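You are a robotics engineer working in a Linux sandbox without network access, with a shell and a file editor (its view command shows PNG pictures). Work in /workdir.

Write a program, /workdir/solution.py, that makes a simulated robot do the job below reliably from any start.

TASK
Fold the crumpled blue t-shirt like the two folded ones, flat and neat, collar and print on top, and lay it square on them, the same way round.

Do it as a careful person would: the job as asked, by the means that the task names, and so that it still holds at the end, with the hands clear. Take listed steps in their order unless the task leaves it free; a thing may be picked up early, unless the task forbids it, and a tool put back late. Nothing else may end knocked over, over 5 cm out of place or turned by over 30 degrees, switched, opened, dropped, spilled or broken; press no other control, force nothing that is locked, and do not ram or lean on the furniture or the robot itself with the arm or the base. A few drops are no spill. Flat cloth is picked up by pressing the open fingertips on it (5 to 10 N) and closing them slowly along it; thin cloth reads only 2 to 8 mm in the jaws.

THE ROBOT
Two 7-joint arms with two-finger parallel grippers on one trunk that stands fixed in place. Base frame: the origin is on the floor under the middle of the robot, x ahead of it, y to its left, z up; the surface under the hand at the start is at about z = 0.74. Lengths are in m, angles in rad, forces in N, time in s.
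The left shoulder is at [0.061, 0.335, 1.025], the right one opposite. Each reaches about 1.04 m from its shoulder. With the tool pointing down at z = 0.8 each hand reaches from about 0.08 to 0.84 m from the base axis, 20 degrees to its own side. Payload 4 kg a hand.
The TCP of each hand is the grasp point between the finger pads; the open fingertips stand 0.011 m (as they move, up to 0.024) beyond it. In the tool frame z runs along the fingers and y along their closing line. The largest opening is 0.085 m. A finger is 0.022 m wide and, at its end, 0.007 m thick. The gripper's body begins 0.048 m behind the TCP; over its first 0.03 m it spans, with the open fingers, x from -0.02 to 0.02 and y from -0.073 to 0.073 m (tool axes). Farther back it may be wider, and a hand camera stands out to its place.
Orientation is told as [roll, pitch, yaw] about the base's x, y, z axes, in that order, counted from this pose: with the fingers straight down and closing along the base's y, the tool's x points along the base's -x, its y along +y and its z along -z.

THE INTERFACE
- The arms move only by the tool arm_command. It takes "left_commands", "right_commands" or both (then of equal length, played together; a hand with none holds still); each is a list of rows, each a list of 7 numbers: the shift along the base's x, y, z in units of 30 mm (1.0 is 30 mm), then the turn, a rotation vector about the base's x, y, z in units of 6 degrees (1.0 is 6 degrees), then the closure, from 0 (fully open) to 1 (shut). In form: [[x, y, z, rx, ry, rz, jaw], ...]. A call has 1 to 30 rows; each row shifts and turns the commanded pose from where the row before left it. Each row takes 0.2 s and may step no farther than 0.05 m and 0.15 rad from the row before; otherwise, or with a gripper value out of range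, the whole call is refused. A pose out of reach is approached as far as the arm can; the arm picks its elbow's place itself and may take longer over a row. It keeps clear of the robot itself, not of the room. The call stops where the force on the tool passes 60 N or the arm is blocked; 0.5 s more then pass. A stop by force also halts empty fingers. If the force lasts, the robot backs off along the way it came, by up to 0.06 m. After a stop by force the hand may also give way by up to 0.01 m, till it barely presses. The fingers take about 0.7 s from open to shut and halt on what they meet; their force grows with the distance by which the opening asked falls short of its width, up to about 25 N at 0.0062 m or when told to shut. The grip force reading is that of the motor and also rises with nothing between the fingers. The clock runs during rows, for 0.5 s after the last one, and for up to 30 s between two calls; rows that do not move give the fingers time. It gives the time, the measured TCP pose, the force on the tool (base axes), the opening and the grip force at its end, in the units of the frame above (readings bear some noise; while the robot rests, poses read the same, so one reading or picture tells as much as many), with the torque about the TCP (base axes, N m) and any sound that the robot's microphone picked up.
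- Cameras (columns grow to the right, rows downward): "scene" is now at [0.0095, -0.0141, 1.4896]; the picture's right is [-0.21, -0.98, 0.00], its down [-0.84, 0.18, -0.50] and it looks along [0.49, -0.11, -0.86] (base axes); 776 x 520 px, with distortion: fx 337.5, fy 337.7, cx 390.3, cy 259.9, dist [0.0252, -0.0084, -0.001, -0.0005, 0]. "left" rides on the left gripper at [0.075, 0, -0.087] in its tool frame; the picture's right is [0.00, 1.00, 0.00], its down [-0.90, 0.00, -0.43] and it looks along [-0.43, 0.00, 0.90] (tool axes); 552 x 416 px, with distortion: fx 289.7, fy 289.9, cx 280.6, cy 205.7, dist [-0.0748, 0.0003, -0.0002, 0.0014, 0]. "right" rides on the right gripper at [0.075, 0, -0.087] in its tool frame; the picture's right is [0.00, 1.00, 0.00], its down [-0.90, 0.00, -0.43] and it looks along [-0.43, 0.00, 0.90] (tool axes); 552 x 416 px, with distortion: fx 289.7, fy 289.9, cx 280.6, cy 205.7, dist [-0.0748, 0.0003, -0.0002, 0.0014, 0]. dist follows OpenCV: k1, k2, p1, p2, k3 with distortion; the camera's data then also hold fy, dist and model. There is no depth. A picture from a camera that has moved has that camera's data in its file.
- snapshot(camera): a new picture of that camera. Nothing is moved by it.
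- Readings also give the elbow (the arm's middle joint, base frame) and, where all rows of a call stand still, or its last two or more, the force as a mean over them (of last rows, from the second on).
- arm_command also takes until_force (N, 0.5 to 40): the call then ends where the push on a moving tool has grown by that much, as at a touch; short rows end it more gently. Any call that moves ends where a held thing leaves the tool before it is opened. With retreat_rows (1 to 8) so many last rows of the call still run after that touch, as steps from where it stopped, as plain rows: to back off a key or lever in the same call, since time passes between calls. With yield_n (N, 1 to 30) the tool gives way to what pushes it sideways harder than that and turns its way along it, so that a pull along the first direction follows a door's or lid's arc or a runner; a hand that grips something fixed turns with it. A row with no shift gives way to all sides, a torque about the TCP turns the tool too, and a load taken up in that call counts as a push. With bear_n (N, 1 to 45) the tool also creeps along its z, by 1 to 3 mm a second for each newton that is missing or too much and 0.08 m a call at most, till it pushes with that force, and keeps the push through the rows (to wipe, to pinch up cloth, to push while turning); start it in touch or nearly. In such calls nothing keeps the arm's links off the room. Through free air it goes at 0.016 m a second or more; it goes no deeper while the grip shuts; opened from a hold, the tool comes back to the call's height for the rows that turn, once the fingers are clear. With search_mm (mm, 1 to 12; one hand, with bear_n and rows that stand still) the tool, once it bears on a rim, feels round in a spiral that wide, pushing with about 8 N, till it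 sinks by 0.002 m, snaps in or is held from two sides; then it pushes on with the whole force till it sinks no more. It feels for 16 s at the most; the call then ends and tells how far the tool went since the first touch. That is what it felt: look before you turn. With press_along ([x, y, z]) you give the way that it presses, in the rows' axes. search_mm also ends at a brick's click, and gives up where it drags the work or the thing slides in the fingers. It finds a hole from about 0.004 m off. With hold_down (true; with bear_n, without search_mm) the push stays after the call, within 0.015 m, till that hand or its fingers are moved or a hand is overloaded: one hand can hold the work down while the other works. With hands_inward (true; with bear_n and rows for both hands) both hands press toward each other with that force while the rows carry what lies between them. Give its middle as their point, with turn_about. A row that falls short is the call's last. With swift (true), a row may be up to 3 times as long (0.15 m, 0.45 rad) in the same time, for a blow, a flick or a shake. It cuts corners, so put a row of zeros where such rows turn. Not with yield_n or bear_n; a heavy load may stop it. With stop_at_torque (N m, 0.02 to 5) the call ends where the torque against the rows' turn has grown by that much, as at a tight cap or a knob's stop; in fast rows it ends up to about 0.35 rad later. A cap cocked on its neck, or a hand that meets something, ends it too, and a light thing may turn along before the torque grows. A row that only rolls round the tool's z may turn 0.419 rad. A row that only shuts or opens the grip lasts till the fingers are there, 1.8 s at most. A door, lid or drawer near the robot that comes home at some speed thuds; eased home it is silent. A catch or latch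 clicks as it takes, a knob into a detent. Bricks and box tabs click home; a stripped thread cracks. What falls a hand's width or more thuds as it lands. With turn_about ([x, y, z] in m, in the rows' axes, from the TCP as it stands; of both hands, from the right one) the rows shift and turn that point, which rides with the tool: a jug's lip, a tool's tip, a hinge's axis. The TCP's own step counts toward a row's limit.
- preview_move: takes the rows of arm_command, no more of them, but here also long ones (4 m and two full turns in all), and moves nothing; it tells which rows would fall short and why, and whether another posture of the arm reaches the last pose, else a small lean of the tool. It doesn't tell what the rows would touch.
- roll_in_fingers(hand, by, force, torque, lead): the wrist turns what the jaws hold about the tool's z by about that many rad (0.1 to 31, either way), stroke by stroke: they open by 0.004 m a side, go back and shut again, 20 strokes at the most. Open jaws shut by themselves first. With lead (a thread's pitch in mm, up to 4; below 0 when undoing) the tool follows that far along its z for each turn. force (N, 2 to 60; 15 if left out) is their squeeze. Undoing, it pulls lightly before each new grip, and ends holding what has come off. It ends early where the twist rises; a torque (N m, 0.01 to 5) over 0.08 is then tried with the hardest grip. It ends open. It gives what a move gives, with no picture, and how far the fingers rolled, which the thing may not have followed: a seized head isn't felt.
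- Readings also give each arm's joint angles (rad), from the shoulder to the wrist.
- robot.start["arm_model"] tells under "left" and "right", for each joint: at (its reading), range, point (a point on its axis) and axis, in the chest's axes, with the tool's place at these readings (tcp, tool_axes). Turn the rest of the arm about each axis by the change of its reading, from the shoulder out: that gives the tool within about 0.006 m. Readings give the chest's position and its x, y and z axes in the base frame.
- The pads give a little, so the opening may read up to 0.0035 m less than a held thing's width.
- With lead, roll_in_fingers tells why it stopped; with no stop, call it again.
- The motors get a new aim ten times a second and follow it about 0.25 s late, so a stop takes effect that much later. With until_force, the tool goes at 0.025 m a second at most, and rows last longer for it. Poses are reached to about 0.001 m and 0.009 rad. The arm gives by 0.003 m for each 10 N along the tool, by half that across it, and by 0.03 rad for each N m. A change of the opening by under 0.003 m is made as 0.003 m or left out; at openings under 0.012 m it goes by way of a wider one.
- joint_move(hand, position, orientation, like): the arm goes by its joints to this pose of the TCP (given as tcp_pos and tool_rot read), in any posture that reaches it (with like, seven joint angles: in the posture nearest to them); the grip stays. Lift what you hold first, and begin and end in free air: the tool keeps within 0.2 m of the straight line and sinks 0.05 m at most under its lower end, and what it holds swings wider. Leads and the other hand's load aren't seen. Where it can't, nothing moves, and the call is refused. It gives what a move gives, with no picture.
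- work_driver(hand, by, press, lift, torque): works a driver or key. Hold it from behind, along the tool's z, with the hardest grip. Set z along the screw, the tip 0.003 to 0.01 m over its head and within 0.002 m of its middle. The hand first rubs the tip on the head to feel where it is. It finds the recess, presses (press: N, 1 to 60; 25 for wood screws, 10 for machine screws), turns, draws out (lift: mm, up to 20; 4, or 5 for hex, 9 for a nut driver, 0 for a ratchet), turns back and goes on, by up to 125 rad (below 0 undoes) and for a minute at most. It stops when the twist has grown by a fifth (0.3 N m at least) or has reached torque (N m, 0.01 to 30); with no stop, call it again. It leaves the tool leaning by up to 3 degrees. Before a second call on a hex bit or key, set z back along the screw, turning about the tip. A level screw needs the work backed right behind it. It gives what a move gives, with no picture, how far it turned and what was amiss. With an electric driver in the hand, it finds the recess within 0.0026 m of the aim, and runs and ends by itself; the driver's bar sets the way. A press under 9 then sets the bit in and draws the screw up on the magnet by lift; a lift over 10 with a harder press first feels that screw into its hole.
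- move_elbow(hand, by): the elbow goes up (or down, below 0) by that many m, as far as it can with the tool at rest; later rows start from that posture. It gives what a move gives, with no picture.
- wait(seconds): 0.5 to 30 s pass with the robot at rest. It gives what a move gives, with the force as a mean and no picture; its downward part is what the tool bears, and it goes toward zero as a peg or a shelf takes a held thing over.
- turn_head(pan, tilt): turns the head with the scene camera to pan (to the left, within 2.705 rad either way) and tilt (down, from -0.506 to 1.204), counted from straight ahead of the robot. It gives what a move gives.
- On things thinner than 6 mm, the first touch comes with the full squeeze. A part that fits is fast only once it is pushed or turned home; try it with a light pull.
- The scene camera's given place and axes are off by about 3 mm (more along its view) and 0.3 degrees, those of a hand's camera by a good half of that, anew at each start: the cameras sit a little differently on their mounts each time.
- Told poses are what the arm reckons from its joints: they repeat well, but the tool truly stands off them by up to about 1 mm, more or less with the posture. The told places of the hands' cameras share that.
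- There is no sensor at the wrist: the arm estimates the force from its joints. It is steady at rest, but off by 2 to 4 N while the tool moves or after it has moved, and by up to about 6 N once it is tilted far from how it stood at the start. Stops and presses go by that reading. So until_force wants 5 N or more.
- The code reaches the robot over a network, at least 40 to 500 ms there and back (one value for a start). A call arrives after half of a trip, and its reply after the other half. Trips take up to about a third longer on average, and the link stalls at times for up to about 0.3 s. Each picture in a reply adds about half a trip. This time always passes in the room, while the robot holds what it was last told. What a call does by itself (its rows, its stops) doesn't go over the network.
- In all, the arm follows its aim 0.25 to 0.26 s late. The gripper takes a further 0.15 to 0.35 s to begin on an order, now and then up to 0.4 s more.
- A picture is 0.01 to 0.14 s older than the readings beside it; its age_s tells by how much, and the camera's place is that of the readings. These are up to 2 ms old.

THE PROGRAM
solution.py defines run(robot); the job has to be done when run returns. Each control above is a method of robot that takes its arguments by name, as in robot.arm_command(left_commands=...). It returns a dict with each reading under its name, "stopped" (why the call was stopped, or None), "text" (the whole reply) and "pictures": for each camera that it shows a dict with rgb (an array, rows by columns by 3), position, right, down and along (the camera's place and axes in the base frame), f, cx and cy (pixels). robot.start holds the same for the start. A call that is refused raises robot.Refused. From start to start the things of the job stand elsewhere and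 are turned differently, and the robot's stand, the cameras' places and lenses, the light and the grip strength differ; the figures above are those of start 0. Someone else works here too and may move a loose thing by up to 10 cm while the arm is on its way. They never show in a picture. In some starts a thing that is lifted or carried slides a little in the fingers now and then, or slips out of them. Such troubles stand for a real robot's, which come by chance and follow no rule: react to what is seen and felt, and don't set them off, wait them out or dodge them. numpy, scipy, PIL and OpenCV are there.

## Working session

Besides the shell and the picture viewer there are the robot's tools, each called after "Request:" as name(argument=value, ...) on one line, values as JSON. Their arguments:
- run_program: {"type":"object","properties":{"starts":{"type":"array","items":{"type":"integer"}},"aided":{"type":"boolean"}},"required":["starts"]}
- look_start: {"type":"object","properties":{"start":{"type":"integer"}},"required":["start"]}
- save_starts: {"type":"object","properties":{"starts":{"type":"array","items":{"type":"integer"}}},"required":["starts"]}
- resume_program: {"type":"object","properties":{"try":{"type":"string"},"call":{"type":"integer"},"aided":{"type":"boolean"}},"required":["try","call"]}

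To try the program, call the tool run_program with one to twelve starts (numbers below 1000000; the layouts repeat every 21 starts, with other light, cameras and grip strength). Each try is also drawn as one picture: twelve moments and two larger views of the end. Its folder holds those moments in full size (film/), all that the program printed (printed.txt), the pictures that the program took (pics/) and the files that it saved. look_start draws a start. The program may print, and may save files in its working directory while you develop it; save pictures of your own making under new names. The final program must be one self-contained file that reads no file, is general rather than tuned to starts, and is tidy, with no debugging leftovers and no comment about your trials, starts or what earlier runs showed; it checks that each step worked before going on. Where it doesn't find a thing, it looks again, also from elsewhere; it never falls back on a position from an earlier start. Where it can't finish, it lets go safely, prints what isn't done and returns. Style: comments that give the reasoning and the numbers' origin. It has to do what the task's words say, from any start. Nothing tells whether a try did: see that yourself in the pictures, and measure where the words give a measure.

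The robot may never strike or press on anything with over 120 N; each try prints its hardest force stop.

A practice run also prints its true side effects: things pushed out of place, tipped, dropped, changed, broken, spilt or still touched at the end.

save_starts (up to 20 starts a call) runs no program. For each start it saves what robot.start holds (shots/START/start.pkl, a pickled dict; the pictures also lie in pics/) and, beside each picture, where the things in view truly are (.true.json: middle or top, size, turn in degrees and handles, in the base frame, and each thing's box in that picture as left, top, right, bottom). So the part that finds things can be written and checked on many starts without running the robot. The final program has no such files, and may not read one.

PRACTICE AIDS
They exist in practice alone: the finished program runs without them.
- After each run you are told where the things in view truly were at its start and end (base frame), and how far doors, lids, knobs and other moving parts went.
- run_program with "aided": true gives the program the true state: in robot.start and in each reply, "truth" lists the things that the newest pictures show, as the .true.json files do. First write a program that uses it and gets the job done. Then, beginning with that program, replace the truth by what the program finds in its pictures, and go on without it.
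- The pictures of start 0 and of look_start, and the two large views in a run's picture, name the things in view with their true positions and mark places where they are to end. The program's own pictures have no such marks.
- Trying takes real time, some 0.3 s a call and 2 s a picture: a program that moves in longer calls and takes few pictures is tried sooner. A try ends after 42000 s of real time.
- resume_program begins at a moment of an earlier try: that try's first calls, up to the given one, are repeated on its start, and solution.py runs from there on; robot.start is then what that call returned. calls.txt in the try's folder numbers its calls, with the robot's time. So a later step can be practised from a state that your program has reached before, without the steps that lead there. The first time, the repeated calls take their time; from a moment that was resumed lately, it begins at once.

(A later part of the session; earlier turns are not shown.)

```bash
cd /workdir; for k in 21001 63004; do echo == $k; grep -v '^ *$' runs/028_start$k/printed.txt | grep -v "^     T" | grep -B7 -A14 "^Refused" | cut -c1-260; sed -n '30,42p' runs/028_start$k/calls.txt | cut -c1-260; done; ls runs/028_start21001
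```

```text
== 21001
     r [ 0.66 -0.4   1.02] face -0.00 z 0.34,-0.01 F [1.9, 0.4, -0.1] o 0.0304 0.1 elb [ 0.25 -0.34  1.4 ]
#32 [2648s t=109.2] joint_move call<swing_to<park<halve  
     l [0.66  0.122 1.039] face 0.00 z 0.34,0.01 F [1.3, 0.5, 0.0] o 0.0301 0.0 elb [0.27 0.26 1.39]
     r [ 0.66  -0.399  1.02 ] face -0.00 z 0.34,0.00 F [-0.2, -0.1, -0.3] o 0.0304 0.0 elb [ 0.24 -0.36  1.4 ]
#33 [2651s t=None] snapshot snapshot<work  
pile now (array([0.532, 0.223]), np.float64(-10.553800678156819))
half [ 0.432 -0.044] -36.6 seen [ 0.087  0.005  0.234 -0.003 -0.004  0.09   0.152  0.16 ] error 1.4 area 0.075
Refused: the controller broke the call off; the robot may have moved
Setback: a move was cut short
#34 [3400s t=126.7] arm_command call<park<clear 23 stopped in row 11 (right hand): the force on the tool passed its limit at 60 N (the readings are from after the stop); the commanded pose is now the measured one
     l [ 0.33  -0.216  0.747] face -0.65 z -0.06,-0.16 F [-0.2, 2.1, 6.9] o 0.0032 36.4 elb [0.29 0.08 1.27]
     r [ 0.454 -0.302  0.75 ] face -0.64 z -0.37,0.12 F [0.2, -1.3, 5.5] o 0.0063 19.1 elb [ 0.38 -0.32  1.3 ]
#35 [3468s t=128.4] arm_command call<park<clear 2 
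     l [ 0.329 -0.215  0.844] face -0.65 z -0.06,-0.16 F [0.4, 0.3, -0.6] o 0.0403 0.0 elb [0.27 0.11 1.31]
     r [ 0.453 -0.302  0.848] face -0.64 z -0.38,0.12 F [1.0, -0.8, -0.8] o 0.0403 0.0 elb [ 0.33 -0.32  1.35]
#36 [3482s t=130.5] joint_move call<swing_to<park<clear  
     l [0.66  0.121 1.04 ] face -0.00 z 0.34,-0.01 F [0.4, 0.7, -0.9] o 0.0403 0.1 elb [0.26 0.25 1.39]
     r [ 0.453 -0.301  0.848] face -0.64 z -0.38,0.12 F [1.1, -0.8, -1.2] o 0.0403 0.0 elb [ 0.33 -0.32  1.35]
#37 [3491s t=133.4] joint_move call<swing_to<park<clear  
     l [0.66  0.12  1.039] face 0.00 z 0.34,0.00 F [1.2, 0.3, -0.4] o 0.0403 0.0 elb [0.26 0.25 1.38]
     r [ 0.661 -0.399  1.02 ] face -0.00 z 0.34,-0.00 F [0.4, -0.1, -1.7] o 0.0403 0.1 elb [ 0.24 -0.36  1.4 ]
#38 [3493s t=None] snapshot snapshot<work  
30 105.8 s arm_command
31 107.7 s arm_command
32 109.2 s joint_move
33 109.4 s snapshot
34 126.7 s arm_command
35 128.4 s arm_command
36 130.5 s joint_move
37 133.4 s joint_move
38 133.7 s snapshot
39 142.9 s arm_command
40 148.1 s arm_command
41 148.3 s snapshot
42 157.2 s arm_command
== 63004
     r [ 0.66  -0.399  1.02 ] face -0.00 z 0.34,-0.00 F [0.2, -1.0, -0.1] o 0.0304 0.0 elb [ 0.25 -0.32  1.4 ]
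#31 [2618s t=110.3] joint_move call<swing_to<park<halve  
     l [0.66  0.121 1.039] face 0.00 z 0.34,0.01 F [0.0, 1.1, -0.4] o 0.0304 0.0 elb [0.26 0.25 1.38]
     r [ 0.66 -0.4   1.02] face -0.00 z 0.34,0.00 F [0.4, -0.1, -0.1] o 0.0304 0.1 elb [ 0.24 -0.36  1.4 ]
#32 [2621s t=None] snapshot snapshot<work  
pile now (array([0.719, 0.199]), np.float64(-19.99866461617307))
half [ 0.478 -0.072] -34.6 seen [ 0.094  0.004  0.239 -0.009 -0.004  0.09   0.157  0.158] error 3.9 area 0.0796
Refused: the controller broke the call off; the robot may have moved
Setback: a move was cut short
#33 [3480s t=127.6] arm_command call<park<clear 22 stopped in row 11 (left hand): the force on the tool passed its limit at 60 N (the readings are from after the stop); the commanded pose is now the measured one
     l [ 0.528 -0.249  0.752] face -0.65 z 0.26,-0.20 F [-1.4, 2.7, 4.4] o 0.0048 37.0 elb [0.3  0.05 1.22]
     r [ 0.654 -0.329  0.748] face -0.64 z -0.08,0.05 F [-2.1, 0.9, 6.3] o 0.0076 4.9 elb [ 0.42 -0.32  1.25]
#34 [3549s t=129.1] arm_command call<park<clear 2 
     l [ 0.527 -0.248  0.847] face -0.65 z 0.25,-0.20 F [1.6, -0.3, -1.2] o 0.04 0.0 elb [0.29 0.07 1.27]
     r [ 0.653 -0.329  0.845] face -0.64 z -0.07,0.04 F [1.1, -0.8, 1.4] o 0.0404 0.0 elb [ 0.39 -0.32  1.29]
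#35 [3565s t=132.0] joint_move call<swing_to<park<clear  
     l [0.66  0.119 1.04 ] face -0.00 z 0.34,0.00 F [0.7, 1.4, 0.2] o 0.04 0.1 elb [0.26 0.25 1.38]
     r [ 0.653 -0.329  0.844] face -0.64 z -0.08,0.05 F [1.1, -0.6, 1.4] o 0.0404 0.1 elb [ 0.39 -0.32  1.29]
#36 [3574s t=135.2] joint_move call<swing_to<park<clear  
     l [0.66  0.119 1.039] face -0.00 z 0.34,0.00 F [0.4, 1.2, 0.5] o 0.04 0.0 elb [0.26 0.25 1.38]
     r [ 0.66  -0.399  1.02 ] face -0.00 z 0.34,-0.00 F [0.7, -1.1, -1.3] o 0.0404 0.1 elb [ 0.24 -0.36  1.4 ]
#37 [3577s t=None] snapshot snapshot<work  
30 108.4 s arm_command
31 110.3 s joint_move
32 110.6 s snapshot
33 127.6 s arm_command
34 129.1 s arm_command
35 132.0 s joint_move
36 135.2 s joint_move
37 135.5 s snapshot
38 144.9 s arm_command
39 150.0 s arm_command
40 150.4 s snapshot
41 155.2 s arm_command
42 157.6 s arm_command
calls.txt
film
film.png
pics
printed.txt
solution.py
```

```bash
cd /workdir; ls dev; cat dev/mk.sh; wc -l dev/[a-e]_*.py; cat dev/a_base.py dev/b_arms.py
```

```text
a.png
a_base.py
b_arms.py
c_see.py
d_shirt.py
e_job.py
fake.py
fake2.py
fin.py
kin.pkl
kin.py
lib0.py
lib1.py
load.py
log.sh
m.jpg
m1.jpg
m2.jpg
mk.sh
mont.py
old_a_base_019.py
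old_a_base_024.py
old_a_base_027.py
old_b_arms_019.py
old_b_arms_024.py
old_b_arms_027.py
old_c_see_019.py
old_c_see_024.py
old_c_see_027.py
old_d_shirt_012.py
old_d_shirt_014.py
old_d_shirt_016.py
old_d_shirt_019.py
old_d_shirt_024.py
old_d_shirt_027.py
old_e_job_007.py
old_e_job_009.py
old_e_job_012.py
old_e_job_014.py
old_e_job_016.py
old_e_job_019.py
old_e_job_024.py
old_e_job_027.py
p1.py
res.py
story.sh
t1.py
t10.py
t11.py
t12.py
t13.py
t14.py
t15.py
t16.py
t17.py
t18.py
t19.py
t2.py
t20.py
t21.py
t22.py
t23.py
t24.py
t25.py
t26.py
t27.py
t28.py
t29.py
t3.py
t30.py
t31.py
t32.py
t33.py
t34.py
t35.py
t36.py
t37.py
t38.py
t39.py
t4.py
t5.py
t6.py
t7.py
t8.py
t9.py
top.log
tops.py
u.py
x6.py
y_air.py
y_elbow.py
y_elbow2.py
y_hooks.py
y_pat.py
y_pat2.py
y_pat3.py
y_resume.py
y_top.py
z_debug.py
cd /workdir; cat dev/a_base.py dev/b_arms.py dev/c_see.py dev/d_shirt.py dev/e_job.py "$@" > solution.py
if [ -n "$FINAL" ]; then sed -i '/#DEV$/d' solution.py; fi
   88 dev/a_base.py
  205 dev/b_arms.py
  132 dev/c_see.py
  178 dev/d_shirt.py
  514 dev/e_job.py
 1117 total
"""Folds the crumpled blue t-shirt and lays it on the pile of folded ones.

The cloth is limp and keeps no crease, so every fold is made by hanging the shirt from two
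pinches and laying it down along a path:

1. open it up by two far-apart corners, till one of its sides lies free;
2. lay it flat and print up by the hem corner and the sleeve tip of that side;
3. hang it from the middle of both side seams and lay it down with the lower half underneath;
4. hang it from its right fold line and lay it on the pile in an S, which folds both sides under;
5. pat the bends flat.

After each step a picture decides which step comes next, so a slip or a shirt that someone has
moved only sets the job back. At the end the result is measured from above, and redone if need be.
Lengths are in m and angles in rad; heights count from the table top.
"""
import collections
import itertools

import cv2
import numpy as np
from scipy import ndimage as ndi
from scipy.spatial import cKDTree
from scipy.spatial.distance import cdist
from scipy.spatial.transform import Rotation

HANDS = ("left", "right")
TABLE = 0.74        # z of the table top, as given


# ---------------------------------------------------------------- plane geometry

def unit(v):
    return np.asarray(v, float) / np.linalg.norm(v)


def dist(a, b):
    return np.linalg.norm(np.asarray(a, float) - b, axis=-1)


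def heading(v):
    return np.arctan2(v[1], v[0])


def toward(angle):
    return np.array([np.cos(angle), np.sin(angle)])


def wrap(angle):
    return (angle + np.pi) % (2 * np.pi) - np.pi


def leftward(v):
    return np.array([-v[1], v[0]])


def above(xy, height):
    return np.array([xy[0], xy[1], TABLE + height])


def other(hand):
    return HANDS[1 - HANDS.index(hand)]


def resample(line, step):
    """Points at equal steps along a polyline."""
    line = np.asarray(line, float)
    length = np.r_[0, np.cumsum(dist(line[1:], line[:-1]))]
    at = np.arange(0, length[-1], step)
    return np.stack([np.interp(at, length, line[:, 0]), np.interp(at, length, line[:, 1])], 1)


def rectangle(size):
    return np.array([(-1, -1), (1, -1), (1, 1), (-1, 1)]) * size / 2


class Frame:
    """Coordinates on the table: u along a heading, v to its left."""

    def __init__(self, origin, angle):
        self.origin, self.angle = np.asarray(origin, float), wrap(angle)
        self.axes = np.array([toward(angle), leftward(toward(angle))])

    def world(self, points):
        return self.origin + np.asarray(points) @ self.axes

    def local(self, points):
        return (np.asarray(points) - self.origin) @ self.axes.T


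# ---------------------------------------------------------------- the arms

SHOULDER_AT = {"left": np.array([0.061, 0.335, 1.025]), "right": np.array([0.061, -0.335, 1.025])}
UPPER_ARM, FOREARM = 0.421, 0.314       # link lengths, from robot.start["arm_model"]
TIP = 0.024                             # the shut fingertips stand this far beyond the TCP
WRIST = 0.3095 + TIP                    # from the fingertips to the wrist's centre
JAWS = 0.085                            # largest opening
TOOL_DOWN = Rotation.from_matrix(np.diag([-1.0, 1.0, -1.0]))
HAND_CAMERA = np.array([0.075, 0, -0.087 - TIP])    # from the fingertips, in the tool's axes
# Balls that cover a hand: distance behind the fingertips, offset to the camera's side, radius.
# Five more cover the arm; those at the elbow are large, since the arm picks the elbow's place itself.
HAND_BALLS = np.array([(0.03, 0, 0.02), (0.09, 0, 0.045), (0.16, 0, 0.045), (0.24, 0, 0.05),
                       (WRIST, 0, 0.055), (0.111, 0.075, 0.025), (0.19, 0.055, 0.04)])
BALL_RADII = np.r_[HAND_BALLS[:, 2], 0.06, 0.07, 0.085, 0.08, 0.07]


def tool_rotation(stance):
    """The tool's rotation for a stance [lean x, lean y, facing], or for an array of them.

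    The hand starts upright, its camera toward the heading "facing" and its fingers closing across
    that; the fingers then swing toward the lean vector by its length in rad. With the lean along
    the facing both fingertips stay level, so such a hand can pinch on the table.
    """
    x, y, facing = np.moveaxis(np.asarray(stance, float), -1, 0)
    return (Rotation.from_rotvec(np.stack([y, -x, 0 * x], -1))
            * Rotation.from_rotvec(np.stack([0 * x, 0 * x, facing + np.pi], -1)) * TOOL_DOWN)


def postures(hand, tip, stances):
    """For an array of stances: the balls that cover the arm (elbow up), and how strained it is."""
    axes = tool_rotation(stances).as_matrix()
    x, z = axes[:, :, 0], axes[:, :, 2]
    balls = tip - HAND_BALLS[:, :1] * z[:, None] + HAND_BALLS[:, 1:2] * x[:, None]
    wrist = tip - WRIST * z
    length = dist(wrist, SHOULDER_AT[hand])[:, None]
    line = (wrist - SHOULDER_AT[hand]) / length
    up = np.array([0, 0, 1.0]) - line * line[:, 2:]
    foot = (UPPER_ARM ** 2 - FOREARM ** 2 + length ** 2) / (2 * length)
    rise = np.sqrt(np.maximum(UPPER_ARM ** 2 - foot ** 2, 0))
    elbow = SHOULDER_AT[hand] + foot * line + rise * up / dist(up, 0)[:, None]
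    forearm = wrist[:, None] + np.array([0.33, 0.67, 1.0])[:, None] * (elbow - wrist)[:, None]
    upper_arm = elbow[:, None] + np.array([0.25, 0.5])[:, None] * (SHOULDER_AT[hand] - elbow)[:, None]
    along, outward = (wrist - elbow) / FOREARM, toward(heading(line.T))
    bend = np.arccos(np.clip(np.sum(along * z, -1), -1, 1))
    droop = np.sum(np.cross(along, z)[:, :2] * leftward(outward).T, 1)
    forward = np.sum((elbow - SHOULDER_AT[hand])[:, :2] * outward.T, 1)
    excess = ((length[:, 0] - 0.69) / 0.02,     # the arm is straight at 0.735 m
              (0.29 - length[:, 0]) / 0.02,     # and folded at 0.24 m
              (bend - 1.75) / 0.1,              # the wrist bends by 2.04 rad at most
              (0.25 - droop) / 0.1,             # and has to flip over to bend upward
              (0.16 - forward) / 0.04,          # an upright upper arm lets the elbow swing about
              (0.32 - wrist[:, 0]) / 0.04,      # and so does a wrist near the chest
              (wrist[:, 1] - 0.22) / 0.03)      # the elbow stands 0.12 m further left, by the side wall
    return np.concatenate([balls, forearm, upper_arm], 1), sum(np.maximum(e, 0) ** 2 for e in excess)


def choose_stances(poses, tips, facings, wall, level=False, free=False, lean=(0, 0)):
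    """Stances for the hands in tips: within reach, clear of each other and little changed.

    A level hand leans only along its facing; any other leans as it needs, by preference as in
    lean. With free, the facing of a level hand is no more than a wish. wall is the back wall's x.
    """
    options = {}
    for hand in HANDS:
        now = poses[hand]
        if hand not in tips:
            options[hand] = now[None, 3:6], postures(hand, now[:3], now[None, 3:6])[0], np.zeros(1)
            continue
        tip = np.asarray(tips[hand], float)
        if level:
            radial = heading(tip - SHOULDER_AT[hand])
            choices = radial + (np.arange(-1.9, 1.91, 0.06) if free
                                else wrap(facings[hand] - radial) + np.arange(-0.3, 0.31, 0.1))
            # Leaning back by more than 0.42 rad would bring the hand's camera near the table.
            facing, size = (a.ravel() for a in np.meshgrid(choices, np.arange(-0.42, 1.2, 0.06)))
            stances = np.c_[(size * toward(facing)).T, facing]
            # The fingers are alike, so a facing half a turn off does as well.
            cost = (0.8 if free else 20) * np.sin(facing - facings[hand]) ** 2
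            cost += 0.1 * (facing - radial) ** 2 + size ** 2
        else:
            leans = np.mgrid[-0.72:1.45:0.08, -1.12:1.13:0.08].reshape(2, -1).T
            stances = np.c_[leans, np.full(len(leans), facings[hand])]
            cost = dist(leans, lean) ** 2 + 0.5 * dist(leans, now[3:5]) ** 2
        balls, strain = postures(hand, tip, stances)
        strain += (np.maximum((balls[..., 0] + BALL_RADII).max(1) - wall + 0.03, 0) / 0.01) ** 2
        best = np.argsort(cost + strain)[:200]
        options[hand] = stances[best], balls[best], (cost + strain)[best]
    a, b = (options[hand][1].reshape(-1, 3) for hand in HANDS)
    count = len(BALL_RADII)
    apart = cdist(a, b).reshape(-1, count, len(b) // count, count) - BALL_RADII[:, None, None] - BALL_RADII
    # The robot refuses to bring its arms closer than about 0.03 m; a gap of 0.055 m leaves a margin.
    crowding = (np.maximum(0.055 - apart.min((1, 3)), 0) / 0.02) ** 2
    cost = options["left"][2][:, None] + options["right"][2] + crowding
    picks = np.unravel_index(np.argmin(cost), cost.shape)
    return {hand: options[hand][0][i] for hand, i in zip(HANDS, picks) if hand in tips}


class Arms:
    """Keeps each hand's commanded pose as [fingertips x, y, z, lean x, lean y, facing, opening].

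    Moves are queued with to() and by() and then played in as few calls as possible by run().
    """

    def __init__(self, robot):
        self.robot, self.reading, self.wall = robot, robot.start, np.inf
        self.pose, self.rotation, self.queue, self.used = {}, {}, [], set()
        for hand in HANDS:
            self.sync(hand, self.opening(hand))

    def opening(self, hand):
        return self.reading[hand + "_opening"]

    def measured(self, hand):
        rotation = Rotation.from_euler("xyz", self.reading[hand + "_tool_rot"]) * TOOL_DOWN
        return self.reading[hand + "_tcp_pos"] + rotation.apply([0, 0, TIP]), rotation

    def sync(self, hand, opening):
        """Takes the measured pose as the commanded one, as the robot does after a stop."""
        tip, rotation = self.measured(hand)
        x, _, z = rotation.as_matrix().T
        lean = np.arccos(np.clip(-z[2], -1, 1)) * toward(heading(z))
        facing = heading(Rotation.from_rotvec([-lean[1], lean[0], 0]).apply(x))
        self.pose[hand], self.rotation[hand] = np.r_[tip, lean, facing, opening], rotation

    def last(self):
        return self.queue[-1] if self.queue else self.pose

    def tip(self, hand):
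        return self.last()[hand][:3].copy()

    def to(self, tips, speed=0.3, rows=None, opening=None, stances=None, turn=0.0, lean=(0, 0)):
        """Queues a straight move of the fingertips, in which the hands' facings change by turn."""
        start = self.last()
        stances = stances or choose_stances(start, tips, {h: start[h][5] + turn for h in tips}, self.wall, lean=lean)
        goals = {h: np.r_[tips[h], stances[h], start[h][6] if opening is None else opening] for h in tips}
        if rows is None:
            # A row takes 0.2 s; it may turn 0.15 rad, or more if the call is swift (over 0.25 m/s).
            angle = max(dist(goals[h][3:6], start[h][3:6]) for h in tips)
            length = max(dist(goals[h][:3], start[h][:3]) for h in tips) + TIP * angle
            rows = int(np.ceil(max(length / (0.2 * speed), angle / max(0.14, 0.5 * speed), 1)))
        for part in np.arange(1, rows + 1) / rows:
            self.queue.append({h: start[h] + part * (goals.get(h, start[h]) - start[h]) for h in HANDS})
        self.used |= set(tips)

    def by(self, hands, shift, speed=0.3, rows=None, opening=None):
        """Queues the same shift for these hands, with their stances kept."""
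        self.to({h: self.tip(h) + shift for h in hands}, speed, rows, opening,
                {h: self.last()[h][3:6] for h in hands})

    def call(self, control, **arguments):
        """Uses one of the robot's controls. False if it was refused or stopped."""
        try:
            self.reading = getattr(self.robot, control)(**arguments)
        except self.robot.Refused as reason:
            print("Refused:", reason)
            return False
        return not self.reading["stopped"]

    def run(self, **options):
        """Plays the queue. False if the robot stopped or fell short; the rest is then dropped."""
        queue, hands, self.queue, self.used = self.queue, self.used, [], set()
        while queue:
            # A call has 30 rows at most. It ends sooner if a hand has turned far, to see to the elbows.
            turned = [any(abs(poses[h][5] - self.pose[h][5]) > 0.7 for h in hands) for poses in queue[:29]]
            count = (turned + [True]).index(True) + 1
            part, queue, rows = queue[:count], queue[count:], {hand: [] for hand in hands}
            for poses in part:
                for hand in hands:
                    pose, rotation = poses[hand], tool_rotation(poses[hand][3:6])
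                    shift = (pose[:3] - rotation.apply([0, 0, TIP])
                             - self.pose[hand][:3] + self.rotation[hand].apply([0, 0, TIP]))
                    turn = (rotation * self.rotation[hand].inv()).as_rotvec()
                    closure = np.clip(1 - pose[6] / JAWS, 0, 1)
                    rows[hand].append(np.r_[shift / 0.03, turn / np.radians(6), closure].round(6).tolist())
                    self.pose[hand], self.rotation[hand] = pose, rotation
            steps = np.vstack(list(rows.values()))
            # A plain row may shift by 0.05 m and turn by 0.15 rad: 1.67 and 1.43 in the rows' units.
            swift = dist(steps[:, :3], 0).max() > 1.65 or dist(steps[:, 3:6], 0).max() > 1.42
            done = self.call("arm_command", **{h + "_commands": r for h, r in rows.items()},
                             **(dict(options, swift=True) if swift else options))
            astray = [h for h in hands if not done or dist(self.measured(h)[0], self.pose[h][:3]) > 0.015]
            for hand in astray:
                self.sync(hand, self.pose[hand][6])
            if astray:
                return False
            for hand in hands:
                self.raise_elbow(hand)
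        return True

    def raise_elbow(self, hand):
        """An elbow follows its hand's turn by about half, toward the side wall or the other arm."""
        tip, rotation = self.measured(hand)
        joints = np.array([self.reading[hand + "_elbow"], tip - rotation.apply([0, 0, WRIST])])
        if abs(unit(np.cross(*(joints - SHOULDER_AT[hand])))[2]) > 0.35:    # the arm's plane leans by 20 degrees
            self.call("move_elbow", hand=hand, by=0.2)

    def swing_to(self, hand, tip, stance, joints):
        """Goes by the joints to a pose, in the posture nearest to these joint angles."""
        rotation = tool_rotation(stance)
        self.call("joint_move", hand=hand, position=(tip - rotation.apply([0, 0, TIP])).tolist(),
                  orientation=(rotation * TOOL_DOWN.inv()).as_euler("xyz").tolist(), like=joints)
        self.sync(hand, self.pose[hand][6])
```

```bash
cd /workdir; cat dev/e_job.py
```

```text
# ---------------------------------------------------------------- the job

# Parked, the hands hide neither shirt nor pile, and every joint is near the middle of its range.
PARK = {"left": np.array([0.66, 0.12, 1.04]), "right": np.array([0.66, -0.40, 1.02])}
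PARK_STANCE = [0.35, 0, 0]
PARK_JOINTS = {"left": [0.4, 0.55, 0, 1.15, 0.15, 1.15, -0.45], "right": [-0.15, 0.45, 0, 1.35, -0.05, 1.0, 0.15]}
# Pan and tilt: the first shows the whole table, the others look left, right and further out.
HEAD_POSES = ((-0.2, 0.85), (0.15, 1.05), (-0.5, 1.05), (-0.1, 0.6))
# The table, measured in top views: its depth to the back wall, its right edge, the middle of its free part.
TABLE_DEPTH, RIGHT_EDGE, MIDDLE_Y = 0.70, -0.48, -0.21
PINCH_GAP = 0.04        # this much cloth is gathered into a pinch
INSET = 0.015           # from a corner to the middle of its pinch, so that both fingers stand on cloth
# Where the folded shirt bulges, from the pile's middle: along its left bend, its crease and its right bend.
# The bend across the crease is the stiffest, so that corner comes again at the end.
BULGES = [(0.03, 0.075), (-0.04, 0.07), (-0.09, 0.07), (-0.07, 0.045), (-0.09, 0.015), (-0.085, -0.06),
          (0.04, -0.06), (-0.01, 0.03), (-0.08, 0.06)]
ROUNDS, STACKINGS = 40, 4       # the job takes five rounds and one stacking if nothing goes wrong


class Setback(Exception):
    """A step did not come out as it should."""


class GiveUp(Exception):
    """The job cannot be finished."""


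class Job:
    def __init__(self, robot):
        self.robot, self.arms = robot, Arms(robot)
        self.pile = self.front = self.far = self.head = self.picture = self.view = None
        self.bias = np.zeros(3)                 # what has to be added to the scene camera's place
        self.tried = collections.Counter()      # steps since the shirt was last opened up
        self.fresh_starts = self.misses = self.stackings = 0
        self.stacked = False                    # the shirt was brought over the pile and not seen elsewhere since

    # ------------------------------------------------------------ looking

    def snapshot(self, head=HEAD_POSES[0]):
        if head != self.head:
            self.robot.turn_head(pan=head[0], tilt=head[1])
        picture = self.robot.snapshot(camera="scene")["pictures"]["scene"]
        self.head, self.picture = head, dict(picture, position=picture["position"] + self.bias)
        return self.picture

    def search(self, find, fresh=True):
        """What find makes of a picture. If that is None, it is tried with the head turned elsewhere."""
        found = None if fresh else find(self.picture)
        for head in HEAD_POSES:
            if found is None:
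                found = find(self.snapshot(head))
        return found

    def peek(self):
        """A picture of the pile from straight above, by the left hand's camera.

        The lean puts the pile in the upper half of the picture, clear of the open fingers.
        """
        arms, eye, facing = self.arms, above(self.pile.origin, 0.43), 1.0
        stance = np.r_[0.22 * toward(facing), facing]
        stance = choose_stances(arms.last(), {"left": eye - tool_rotation(stance).apply(HAND_CAMERA)},
                                {"left": facing}, arms.wall, lean=stance[:2])["left"]
        arms.to({"left": eye - tool_rotation(stance).apply(HAND_CAMERA)}, 0.5, opening=JAWS, stances={"left": stance})
        arms.run()
        picture = self.robot.snapshot(camera="left")["pictures"]["left"]
        self.park(["left"])
        return picture

    def survey(self):
        """Finds the pile and the table."""
        for hand in ("right", "left"):
            self.arms.swing_to(hand, PARK[hand], PARK_STANCE, PARK_JOINTS[hand])
        self.pile = self.search(find_pile)
        if self.pile is None:
            raise GiveUp("the pile of folded shirts is not in sight")
        self.front = self.search(lambda picture: front_edge(picture, self.pile.origin[0]), fresh=False)
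        if self.front is None:
            raise GiveUp("the table's front edge is not in sight")
        self.arms.wall = self.front + TABLE_DEPTH
        self.far = min(self.arms.wall - 0.07, 0.98)     # the fingertips keep off the wall and within reach
        # The scene camera's mounting error misplaces things by up to 0.01 m. The hand's camera is
        # nearer and truer, so the pile as it sees it corrects all later pictures.
        close = find_pile(self.peek(), dist(GRID, self.pile.origin) < 0.1)
        print("pile", self.pile.origin, np.degrees(self.pile.angle), "front", self.front, "close", close and (close.origin, np.degrees(close.angle)))  #DEV
        if close and dist(close.origin, self.pile.origin) < 0.018 and abs(close.angle - self.pile.angle) < 0.05:
            self.bias[:2], self.pile = close.origin - self.pile.origin, close

    def follow_pile(self, picture):
        """Takes note if the pile was moved, which may be by 0.1 m; its wheel is 0.034 m off its middle."""
        pile = find_pile(picture, dist(GRID, self.pile.origin) < 0.17)
        print("pile now", pile and (pile.origin, np.degrees(pile.angle)))  #DEV
        if pile and dist(pile.origin, self.pile.origin) > 0.008:
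            self.pile = pile

    def find_shirt(self, picture):
        """The outline of the largest piece of cloth beside the pile, or None."""
        self.view = View(picture, 0.005)
        corners = self.pile.world(rectangle(FOLDED + [0.016, 0.027]))   # the lower shirt lies a little askew
        box = np.vstack([corners, [seen_on_table(picture, above(c, PILE_HEIGHT)) for c in corners]])
        hidden = region(cv2.convexHull(box.astype("f4"))[:, 0])
        parts = pieces(self.view.cloth & ~hidden & (GRID[..., 1] > RIGHT_EDGE - 0.05), 0.004)
        return Outline(parts[0]) if parts else None

    def look(self):
        shirt = self.search(self.find_shirt)
        if shirt is None:
            raise Setback("the shirt is not in sight")
        return shirt

    # ------------------------------------------------------------ gripping and carrying

    def off_pile(self, point):
        """The distance from the pile's edge."""
        return dist(np.maximum(np.abs(self.pile.local(point)) - FOLDED / 2, 0), 0)

    def has_room(self, point):
        """Whether this point is on the table, with room for the open fingers."""
        return (self.front + 0.01 < point[0] < self.far + 0.01 and point[1] > RIGHT_EDGE - 0.01
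                and self.off_pile(point) > 0.03)

    def in_reach(self, ends):
        """Whether the left and the right hand get to these two points; leaning, each reaches 1 m along the table."""
        return all(self.has_room(end) and dist(end, SHOULDER_AT[h][:2]) < 0.99 for h, end in zip(HANDS, ends))

    def holding(self):
        """The hands with cloth in them: empty jaws shut to 0, the thinnest pinch reads 0.0016 m."""
        return [h for h in HANDS if self.arms.pose[h][6] == 0 and self.arms.opening(h) > 0.0008]

    def play(self, hands=(), **options):
        """Plays the queued moves; these hands must then hold the cloth."""
        if not self.arms.run(**options):
            raise Setback("a move was cut short")
        if not set(hands) <= set(self.holding()):
            raise Setback("the cloth is not in the fingers")

    def pinch(self, spots, facings, free=False, gap=PINCH_GAP, ridge=0.0058, floor=0.0):
        """Presses the open fingertips on the cloth and gathers it into a ridge along the facing."""
        arms = self.arms
        stances = choose_stances(arms.last(), {h: above(spots[h], floor) for h in spots}, facings, arms.wall,
                                 level=True, free=free)

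        def step(height, **how):
            # A leaning finger touches with the corner of its tip, 0.01 m off its middle.
            arms.to({h: above(spots[h], floor + height + 0.010 * np.sin(dist(stances[h][:2], 0))) for h in spots},
                    stances=stances, **how)

        step(0.06, speed=0.6, opening=gap)
        if min(map(self.off_pile, spots.values())) < 0.13:
            # The pile may have been moved by 0.1 m since the last look, so here the hand feels its way.
            self.play()
            step(0.011, rows=2)
            self.play(until_force=15)
        else:
            step(0.011, rows=1)
        # The arm gives by 0.003 m for 10 N, so 0.001 to 0.003 m too deep is the 5 to 10 N that cloth needs.
        for height in (-0.002, -0.003):
            step(height, rows=1)
        for opening, height in zip(np.linspace(gap, 0.013, 4)[1:], (-0.001, -0.003, -0.001)):
            step(height, rows=1, opening=opening)
        # The squeeze builds up slowly. A row that changes only the grip waits for it, for 1.8 s at
        # most, so the order to shut is given twice, with the ridge's thickness asked in between.
        for opening in (0.0, ridge, 0.0):
            arms.by(spots, 0, rows=1, opening=opening)
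        self.play(spots)

    def pinch_corners(self, corners):
        self.pinch({h: c.point + INSET * c.inward for h, c in corners.items()},
                   {h: heading(c.inward) for h, c in corners.items()}, free=True)

    def span(self):
        return dist(self.arms.tip("left"), self.arms.tip("right"))

    def carry(self, tips, **how):
        """Takes both hands to these points. They turn with the line between them, which stays taut."""
        ends = [np.array([t[h] for h in HANDS]) for t in ({h: self.arms.tip(h) for h in HANDS}, tips)]
        lines = [left - right for left, right in ends]
        turn = wrap(heading(lines[1]) - heading(lines[0]))
        count = int(abs(turn) / 0.45) + 1       # within such a step the line shortens by under 3 %
        for part in np.arange(1, count + 1) / count:
            middle = (1 - part) * ends[0].mean(0) + part * ends[1].mean(0)
            first, last = Rotation.from_rotvec([[0, 0, part * turn], [0, 0, (part - 1) * turn]]).apply(lines)
            line = (1 - part) * first + part * last
            self.arms.to({"left": middle + line / 2, "right": middle - line / 2}, turn=turn / count, **how)

    def let_go(self, hands, away=(0, 0), gap=PINCH_GAP, rise=0.06):
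        self.arms.by(hands, 0, rows=1, opening=gap)
        self.arms.by(hands, np.r_[away, 0.03], rows=1)
        self.arms.by(hands, [0, 0, rise], rows=1)

    def put_down(self, hands):
        arms = self.arms
        if hands:
            arms.to({h: above(arms.tip(h), min(arms.tip(h)[2] - TABLE, 0.025)) for h in hands})
            self.let_go(hands)

    def park(self, hands=HANDS):
        """Ends the queued moves with the hands out of the view and the elbows straight up.

        Along a path an elbow creeps sideways, toward the wall or the other arm, and stays there.
        """
        arms = self.arms
        arms.to({h: PARK[h] for h in hands}, 0.6, stances={h: PARK_STANCE for h in hands})
        there = arms.run()
        if not there:       # a move by the joints has to begin in free air
            arms.by(hands, [0, 0, 0.1], opening=PINCH_GAP)
            arms.run()
        for hand in hands:
            if not there or dist(arms.reading[hand + "_joint angles"], PARK_JOINTS[hand]) > 0.2:
                arms.swing_to(hand, PARK[hand], PARK_STANCE, PARK_JOINTS[hand])

    def clear(self):
        """Lays down what the hands hold, in the middle of the table if it is aloft, and parks them."""
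        arms, held = self.arms, self.holding()
        if any(arms.tip(h)[2] > TABLE + PILE_HEIGHT for h in held):
            # Both hands rise and leave the pile side by side; then there is room to park an empty one.
            for aside in (0, min(-0.1 - arms.tip("right")[1], 0)):
                arms.to({h: above(arms.tip(h) + [0, aside, 0], 0.4) for h in HANDS})
            if len(held) == 1:
                self.park([other(held[0])])
            tips = np.array([arms.tip(h)[:2] for h in held])
            tips += [max(self.front + 0.25, 0.5), MIDDLE_Y] - tips.mean(0)
            for ahead, height in ((0.1, 0.4), (0.1, 0.22), (-0.12, 0.025)):     # at 45 degrees it lies out long
                arms.to({h: above(tip + [ahead, 0], height) for h, tip in zip(held, tips)})
        self.put_down(held)
        arms.by(HANDS, [0, 0, 0.05], opening=PINCH_GAP)
        self.park()

    # ------------------------------------------------------------ spreading

    def take_ends(self, shirt):
        """Takes the heap by two far-apart corners.

        The right hand lifts it by a tip. What then hangs lowest is the corner of the shirt that is
        farthest from there; laid down toward the right, the shirt trails it at its left end.
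        """
        arms = self.arms
        if dist(arms.tip("left"), PARK["left"]) > 0.02:
            self.park()
        badge = find_print(self.view, shirt.mask)
        collar = [badge.world((COLLAR[0] - WHEEL_U, v)) for v in (-COLLAR[1], COLLAR[1])] if badge else []

        def rank(corner):       # in reach first, then sharp; a point of the collar counts as sharper
            beyond = max(dist(corner.point, SHOULDER_AT["right"][:2]) - 0.83, 0)
            on_collar = any(dist(point, corner.point) < 0.03 for point in collar)
            return 5 * (not self.has_room(corner.point)) + 10 * beyond + corner.angle - 1.5 * on_collar

        corners = sorted(shirt.corners(widest=3), key=rank)
        tip = corners[self.misses // 2 % len(corners)]      # after two misses the next best one is tried
        self.misses += 1
        self.pinch({"right": tip.point + INSET * tip.inward}, {"right": 0.0}, free=True)
        self.misses = 0
        # The shirt's diagonal is about 0.5 m, so from that height its end just touches the table.
        x = max(self.front + 0.17, 0.48)
        arms.by(["right"], [0, 0, 0.1])
        arms.to({"right": above((x, -0.03), 0.51)}, 0.4, turn=-arms.last()["right"][5])
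        arms.by(["right"], [0, -0.01, -0.01], rows=1)
        arms.to({"right": above((x, -0.12), 0.40)}, 0.4)
        arms.to({"right": above((x, -0.41), 0.16)}, 0.4)
        self.play(["right"])
        cloth = self.look().points
        end = cloth[np.argmax(cloth[:, 1])]
        inward = unit(cloth[dist(cloth, end) < 0.03].mean(0) - end)
        self.pinch({"left": end + INSET * inward}, {"left": 0.0}, free=True)

    def stretch_and_lay(self):
        """Lifts the shirt, draws it taut between the hands, and lays it down away from the robot."""
        def hold(ahead, height, span, **how):
            x = min(max(self.front + 0.05, 0.42) + ahead, self.far)
            self.carry({"left": above((x, MIDDLE_Y + span / 2), height),
                        "right": above((x, MIDDLE_Y - span / 2), height)}, **how)

        hold(0, 0.42, min(self.span() + 0.01, 0.5), speed=0.35)
        self.play(HANDS)
        hold(0, 0.42, 0.54, speed=0.05)     # no two points of the shirt are farther apart than this
        self.arms.run(until_force=5)        # the least that stands out from the force reading's noise
        self.play(HANDS)
        span = self.span() - 0.015
        print("span", span)  #DEV
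        drop = np.clip(0.79 - span, 0.3, 0.42)      # the wider it is held, the less far it hangs
        hold(0.01, drop, span)
        hold(drop + 0.03, 0.04, span)
        self.play(HANDS)

    def open_up(self, shirt):
        """Spreads the heap till a side lies free; if none does, a hand changes over to the lowest corner."""
        def lowest(outline):
            return min(outline.corners(), key=lambda c: c.point[0] + (not self.has_room(c.point)))

        def loose(sleeve):      # hung from a sleeve, the shirt has its collar flapped over
            return all(dist(sleeve.point, self.arms.tip(h)[:2]) > 0.06 for h in HANDS)

        self.take_ends(shirt)
        self.stretch_and_lay()
        for hand in HANDS:
            shirt = self.look()
            if any(loose(sleeve) for _, _, sleeve in find_sides(shirt, self.in_reach, 14)):
                break
            across = lowest(shirt).point[1] - MIDDLE_Y
            nearer = "left" if across > 0 else "right"
            if self.span() > 0.45 and abs(across) < 0.18:
                hand = other(nearer)    # held by its diagonal, the shirt has a side from the nearer hand to there
            elif abs(across) > 0.15:
                hand = nearer           # the other hand doesn't get that far
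            self.put_down([hand])
            self.play()
            self.pinch_corners({hand: lowest(self.look())})
            self.stretch_and_lay()
        self.put_down(HANDS)
        self.park()

    def lay_by_side(self, shirt, sides):
        """Hangs the shirt from one side, where it falls open like a sheet, and lays it flat, print up.

        Drawn toward the side that is held, it keeps its face up; drawn the other way, it turns over.
        Toward the robot it comes out smoother, so the near side is best kept and the far one turned.
        """
        # Half the print covers 300 to 1000 cells that aren't blue; a flap brings 150 over from below.
        print_up = (morph(shirt.mask, cv2.MORPH_ERODE, 0.004) & ~self.view.blue).sum() > 200
        weight = 15 if print_up else -15
        _, hem, sleeve = min(sides, key=lambda side: side[0] + weight * (side[1].point[0] + side[2].point[0]))
        hem_hand, to_hem = ("left", 1) if hem.point[1] > sleeve.point[1] else ("right", -1)
        self.pinch_corners({hem_hand: hem, other(hem_hand): sleeve})
        left, right = (self.arms.tip(h)[:2] for h in HANDS)
        outward = np.copysign(1, leftward(left - right) @ (shirt.centre - right))
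        way = outward if print_up else -outward     # along x
        if not print_up and self.tried["lay"] == 1:     # till it has once lain flat, a flap may hide the print
            way = -1
        print("side lay", way, "ink", (morph(shirt.mask, cv2.MORPH_ERODE, 0.004) & ~self.view.blue).sum(), "span", self.span())  #DEV

        def hold(x, height, tilt, **how):
            # The pinches are 0.307 m apart on the cloth. The sleeve stands out from the side, so the
            # hem's hand is lower by tilt while the shirt hangs, and lags behind once it lies.
            lag = 0.045 - 1.1 * tilt
            width = np.sqrt(0.307 ** 2 - lag ** 2 - tilt ** 2)
            y = MIDDLE_Y - 0.115 * to_hem
            self.carry({other(hem_hand): above((x, y), height),
                        hem_hand: above((x - way * lag, y + to_hem * width), height - tilt)}, **how)

        # The shirt is 0.49 m from tip to tip. The hands go 0.53 m, which draws it smooth at the end.
        near = max(self.front + 0.04, 0.31) if way < 0 else np.clip(self.front - 0.02, 0.35, 0.5)
        start, end = (near, min(near + 0.53, self.far - 0.01))[::int(way)]
        self.arms.by(HANDS, [0, 0, 0.1])
        if way > 0:
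            hold(start + 0.04, 0.33, 0.02)
        hold(start, 0.5, 0.025)
        hold(start + 0.01 * way, 0.48, 0.025, rows=2)
        hold(end - 0.12 * way, 0.11, 0.02)
        hold(end, 0.015, 0)
        self.play(HANDS)
        self.let_go(HANDS)
        self.park()

    # ------------------------------------------------------------ folding

    def half_place(self):
        """Where the crease is to lie: beside the pile, with the collar to the far right.

        There the left hand gets to the near end of the right fold, and the right one to its far end.
        """
        place = Frame((max(self.front + 0.11, 0.45), 0), -0.65)
        left_side = place.world([(0, ARMPIT[1]), SLEEVE - (CREASE_U, 0)])[:, 1].max()
        pile_side = self.pile.world(rectangle(FOLDED))[:, 1].min()
        return Frame(place.origin + [0, min(pile_side - 0.035 - left_side, -0.04)], place.angle)

    def halve(self, ends):
        """Hangs the shirt from its middle fold and lays it down toward the crease, the collar on top."""
        across = heading(ends[0] - ends[1])
        self.pinch(dict(zip(HANDS, ends)), dict.fromkeys(HANDS, across), free=True)
        place = self.half_place()

        def hold(frame, u, height, width=0.146, **how):     # 0.003 m more than the cloth has keeps it taut
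            self.carry({h: above(frame.world((u, v)), height) for h, v in zip(HANDS, (width, -width))}, **how)

        # The upper half hangs 0.23 m. It touches down 0.05 m too far out and is drawn smooth from there.
        hold(Frame(np.mean(ends, 0), across - np.pi / 2), 0, 0.2, dist(*ends) / 2)
        hold(place, 0.29, 0.27)
        hold(place, 0.28, 0.22, speed=0.2)
        hold(place, 0.22, 0.17, speed=0.2)
        lean = 0.4 * place.axes[0]      # fingers that point along the cloth lay the crease over
        hold(place, 0.04, 0.035, speed=0.2, lean=lean)
        hold(place, 0, 0.012, speed=0.15, lean=lean)
        self.play(HANDS)
        self.let_go(HANDS, -0.02 * place.axes[0], gap=0.03)
        self.park()

    def fold_onto_pile(self, ends):
        """Hangs the halved shirt from its right fold and lays it on the pile in an S.

        The right side hangs down behind the rest and ends up under it. Going left and down at 45
        degrees lays the left side on the pile; coming back lays the middle over both.
        """
        if abs(heading(ends[1] - ends[0]) - self.half_place().angle) > 0.7:
            raise Setback("the halved shirt lies turned")
        along = heading(ends[1] - ends[0])
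        self.pinch(dict(zip(HANDS, ends)), dict.fromkeys(HANDS, along), gap=0.045, ridge=0.0075)
        if self.arms.opening("right") < 0.004:      # one layer: the hem under the shoulder was missed
            self.let_go(["right"], gap=0.05, rise=0.01)
            self.pinch({"right": ends[1]}, {"right": along}, gap=0.05, ridge=0.0075, floor=-0.001)

        def hold(line, back, height, **how):
            """Holds the fold taut, so far left of this line and so high over the pile's top."""
            self.carry({h: above(line.world((u, back)), PILE_HEIGHT + height)
                        for h, u in zip(HANDS, (-0.003, dist(*ends) + 0.003))}, **how)

        # The left sleeve's tip hangs 0.346 m below the fold.
        self.arms.by(HANDS, [0, 0, 0.05])
        hold(Frame(ends[0], along), 0.06, 0.25)
        hold(Frame(ends[0], along), 0.04, 0.37)
        self.play(HANDS)
        self.follow_pile(self.snapshot())
        # Let go, the bunched cloth opens out by 0.004 m at the crease and by 0.013 m at the fold.
        edge = Frame(self.pile.world(np.array([FOLD_ENDS[0] + 0.004, 0.013]) - FOLDED / 2), self.pile.angle)
        hold(edge, 0, 0.37, speed=0.25)
        # On the way left, back and height add up to the cloth's length from the fold to where it
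        # would meet this line again: twice the packet's width, less 0.02 m for the two bends.
        length = 2 * FOLDED[1] - 0.02
        hold(edge, length - 0.35, 0.35, rows=3)
        hold(edge, length - 0.16, 0.16, speed=0.2)
        hold(edge, 0.15, 0.155, speed=0.15)
        lean = 0.3 * edge.axes[1]
        hold(edge, 0.03, 0.045, speed=0.2, lean=lean)
        hold(edge, 0, 0.016, speed=0.15, lean=lean)
        self.stacked = True
        self.play(HANDS)
        self.stackings += 1
        self.let_go(HANDS, -0.02 * edge.axes[1], gap=0.03, rise=0.08)
        self.park()

    def pat_flat(self):
        """Presses the springy bends down; friction between the layers then keeps them low."""
        for spot in self.pile.world(BULGES):
            self.arms.to({"left": above(spot, PILE_HEIGHT + 0.07)}, opening=0.015)
            self.arms.by(["left"], [0, 0, -0.061], 0.15)    # pressed, the twelve layers are 0.009 m thick
            self.play()
            self.arms.by(["left"], [0, 0, 0.061])
        self.park(["left"])

    def take_off_pile(self):
        """Takes the shirt back to the table by its waist, so that the collar trails and comes to lie free.

        Facing left, the hand leans its wrist away from the side wall.
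        """
        self.pinch({"left": self.pile.world((-0.06, -0.02))}, {"left": 1.2}, floor=PILE_HEIGHT + 0.003)
        self.arms.by(["left"], [0, 0, 0.1])
        self.play(["left"])
        self.tried.clear()
        self.clear()

    # ------------------------------------------------------------ deciding

    def advance(self, shirt):
        """Takes the latest step that the shirt's shape allows; if that keeps failing, starts afresh.

        Each shape has seven or eight measures, so a misfit of that size means that all are just
        tolerable. The leeway grows with each attempt, so that a small flaw cannot hold the job up.
        """
        tried, grace = self.tried, max(self.fresh_starts - 1, 0)
        half = tried["halve"] and tried["stack"] < 2 and find_half(self.view, shirt, 9 + grace)
        waist = tried["halve"] < 2 and find_waist(self.view, shirt, 2 + 2 * tried["lay"] + grace)
        sides = tried["lay"] < 3 and find_sides(shirt, self.in_reach, 20)
        if half and self.in_reach(half):
            tried["stack"] += 1
            self.fold_onto_pile(half)
            self.pat_flat()
        elif waist and self.in_reach(waist):
            tried["halve"] += 1
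            self.halve(waist)
        elif sides:
            tried["lay"] += 1
            self.lay_by_side(shirt, sides)
        else:
            tried.clear()
            self.fresh_starts += 1
            self.open_up(shirt)

    def lies_neatly(self):
        """Measures the shirt on the pile. At first it has to keep 0.004 m within the task's measures."""
        margin = neatness(self.peek(), self.pile)
        print(f"The shirt is on the pile, with {1000 * margin:.0f} mm to spare.")
        return margin >= max(0.006 - 0.002 * self.stackings, 0)

    def work(self):
        self.survey()
        for _ in range(ROUNDS):
            try:
                shirt = self.find_shirt(self.snapshot())
                # A heap covers 0.03 m2; with less than half of that beside the pile, the shirt is on it.
                self.stacked &= shirt is None or shirt.area < 0.015
                if not self.stacked:
                    self.follow_pile(self.picture)
                    shirt = self.search(self.find_shirt, fresh=False)
                    if shirt is None:
                        raise GiveUp("the shirt is not in sight")
                    self.advance(shirt)
                elif self.lies_neatly():
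                    return
                elif self.stackings < STACKINGS:
                    self.take_off_pile()
                else:
                    raise GiveUp("the shirt is on the pile, but not neat")
            except Setback as trouble:
                print("Setback:", trouble)
                self.clear()
        raise GiveUp("the shirt is not folded on the pile")


def run(robot):
    job = Job(robot)
    try:
        job.work()
    except GiveUp as reason:
        print("Not done:", reason)
        job.clear()
```

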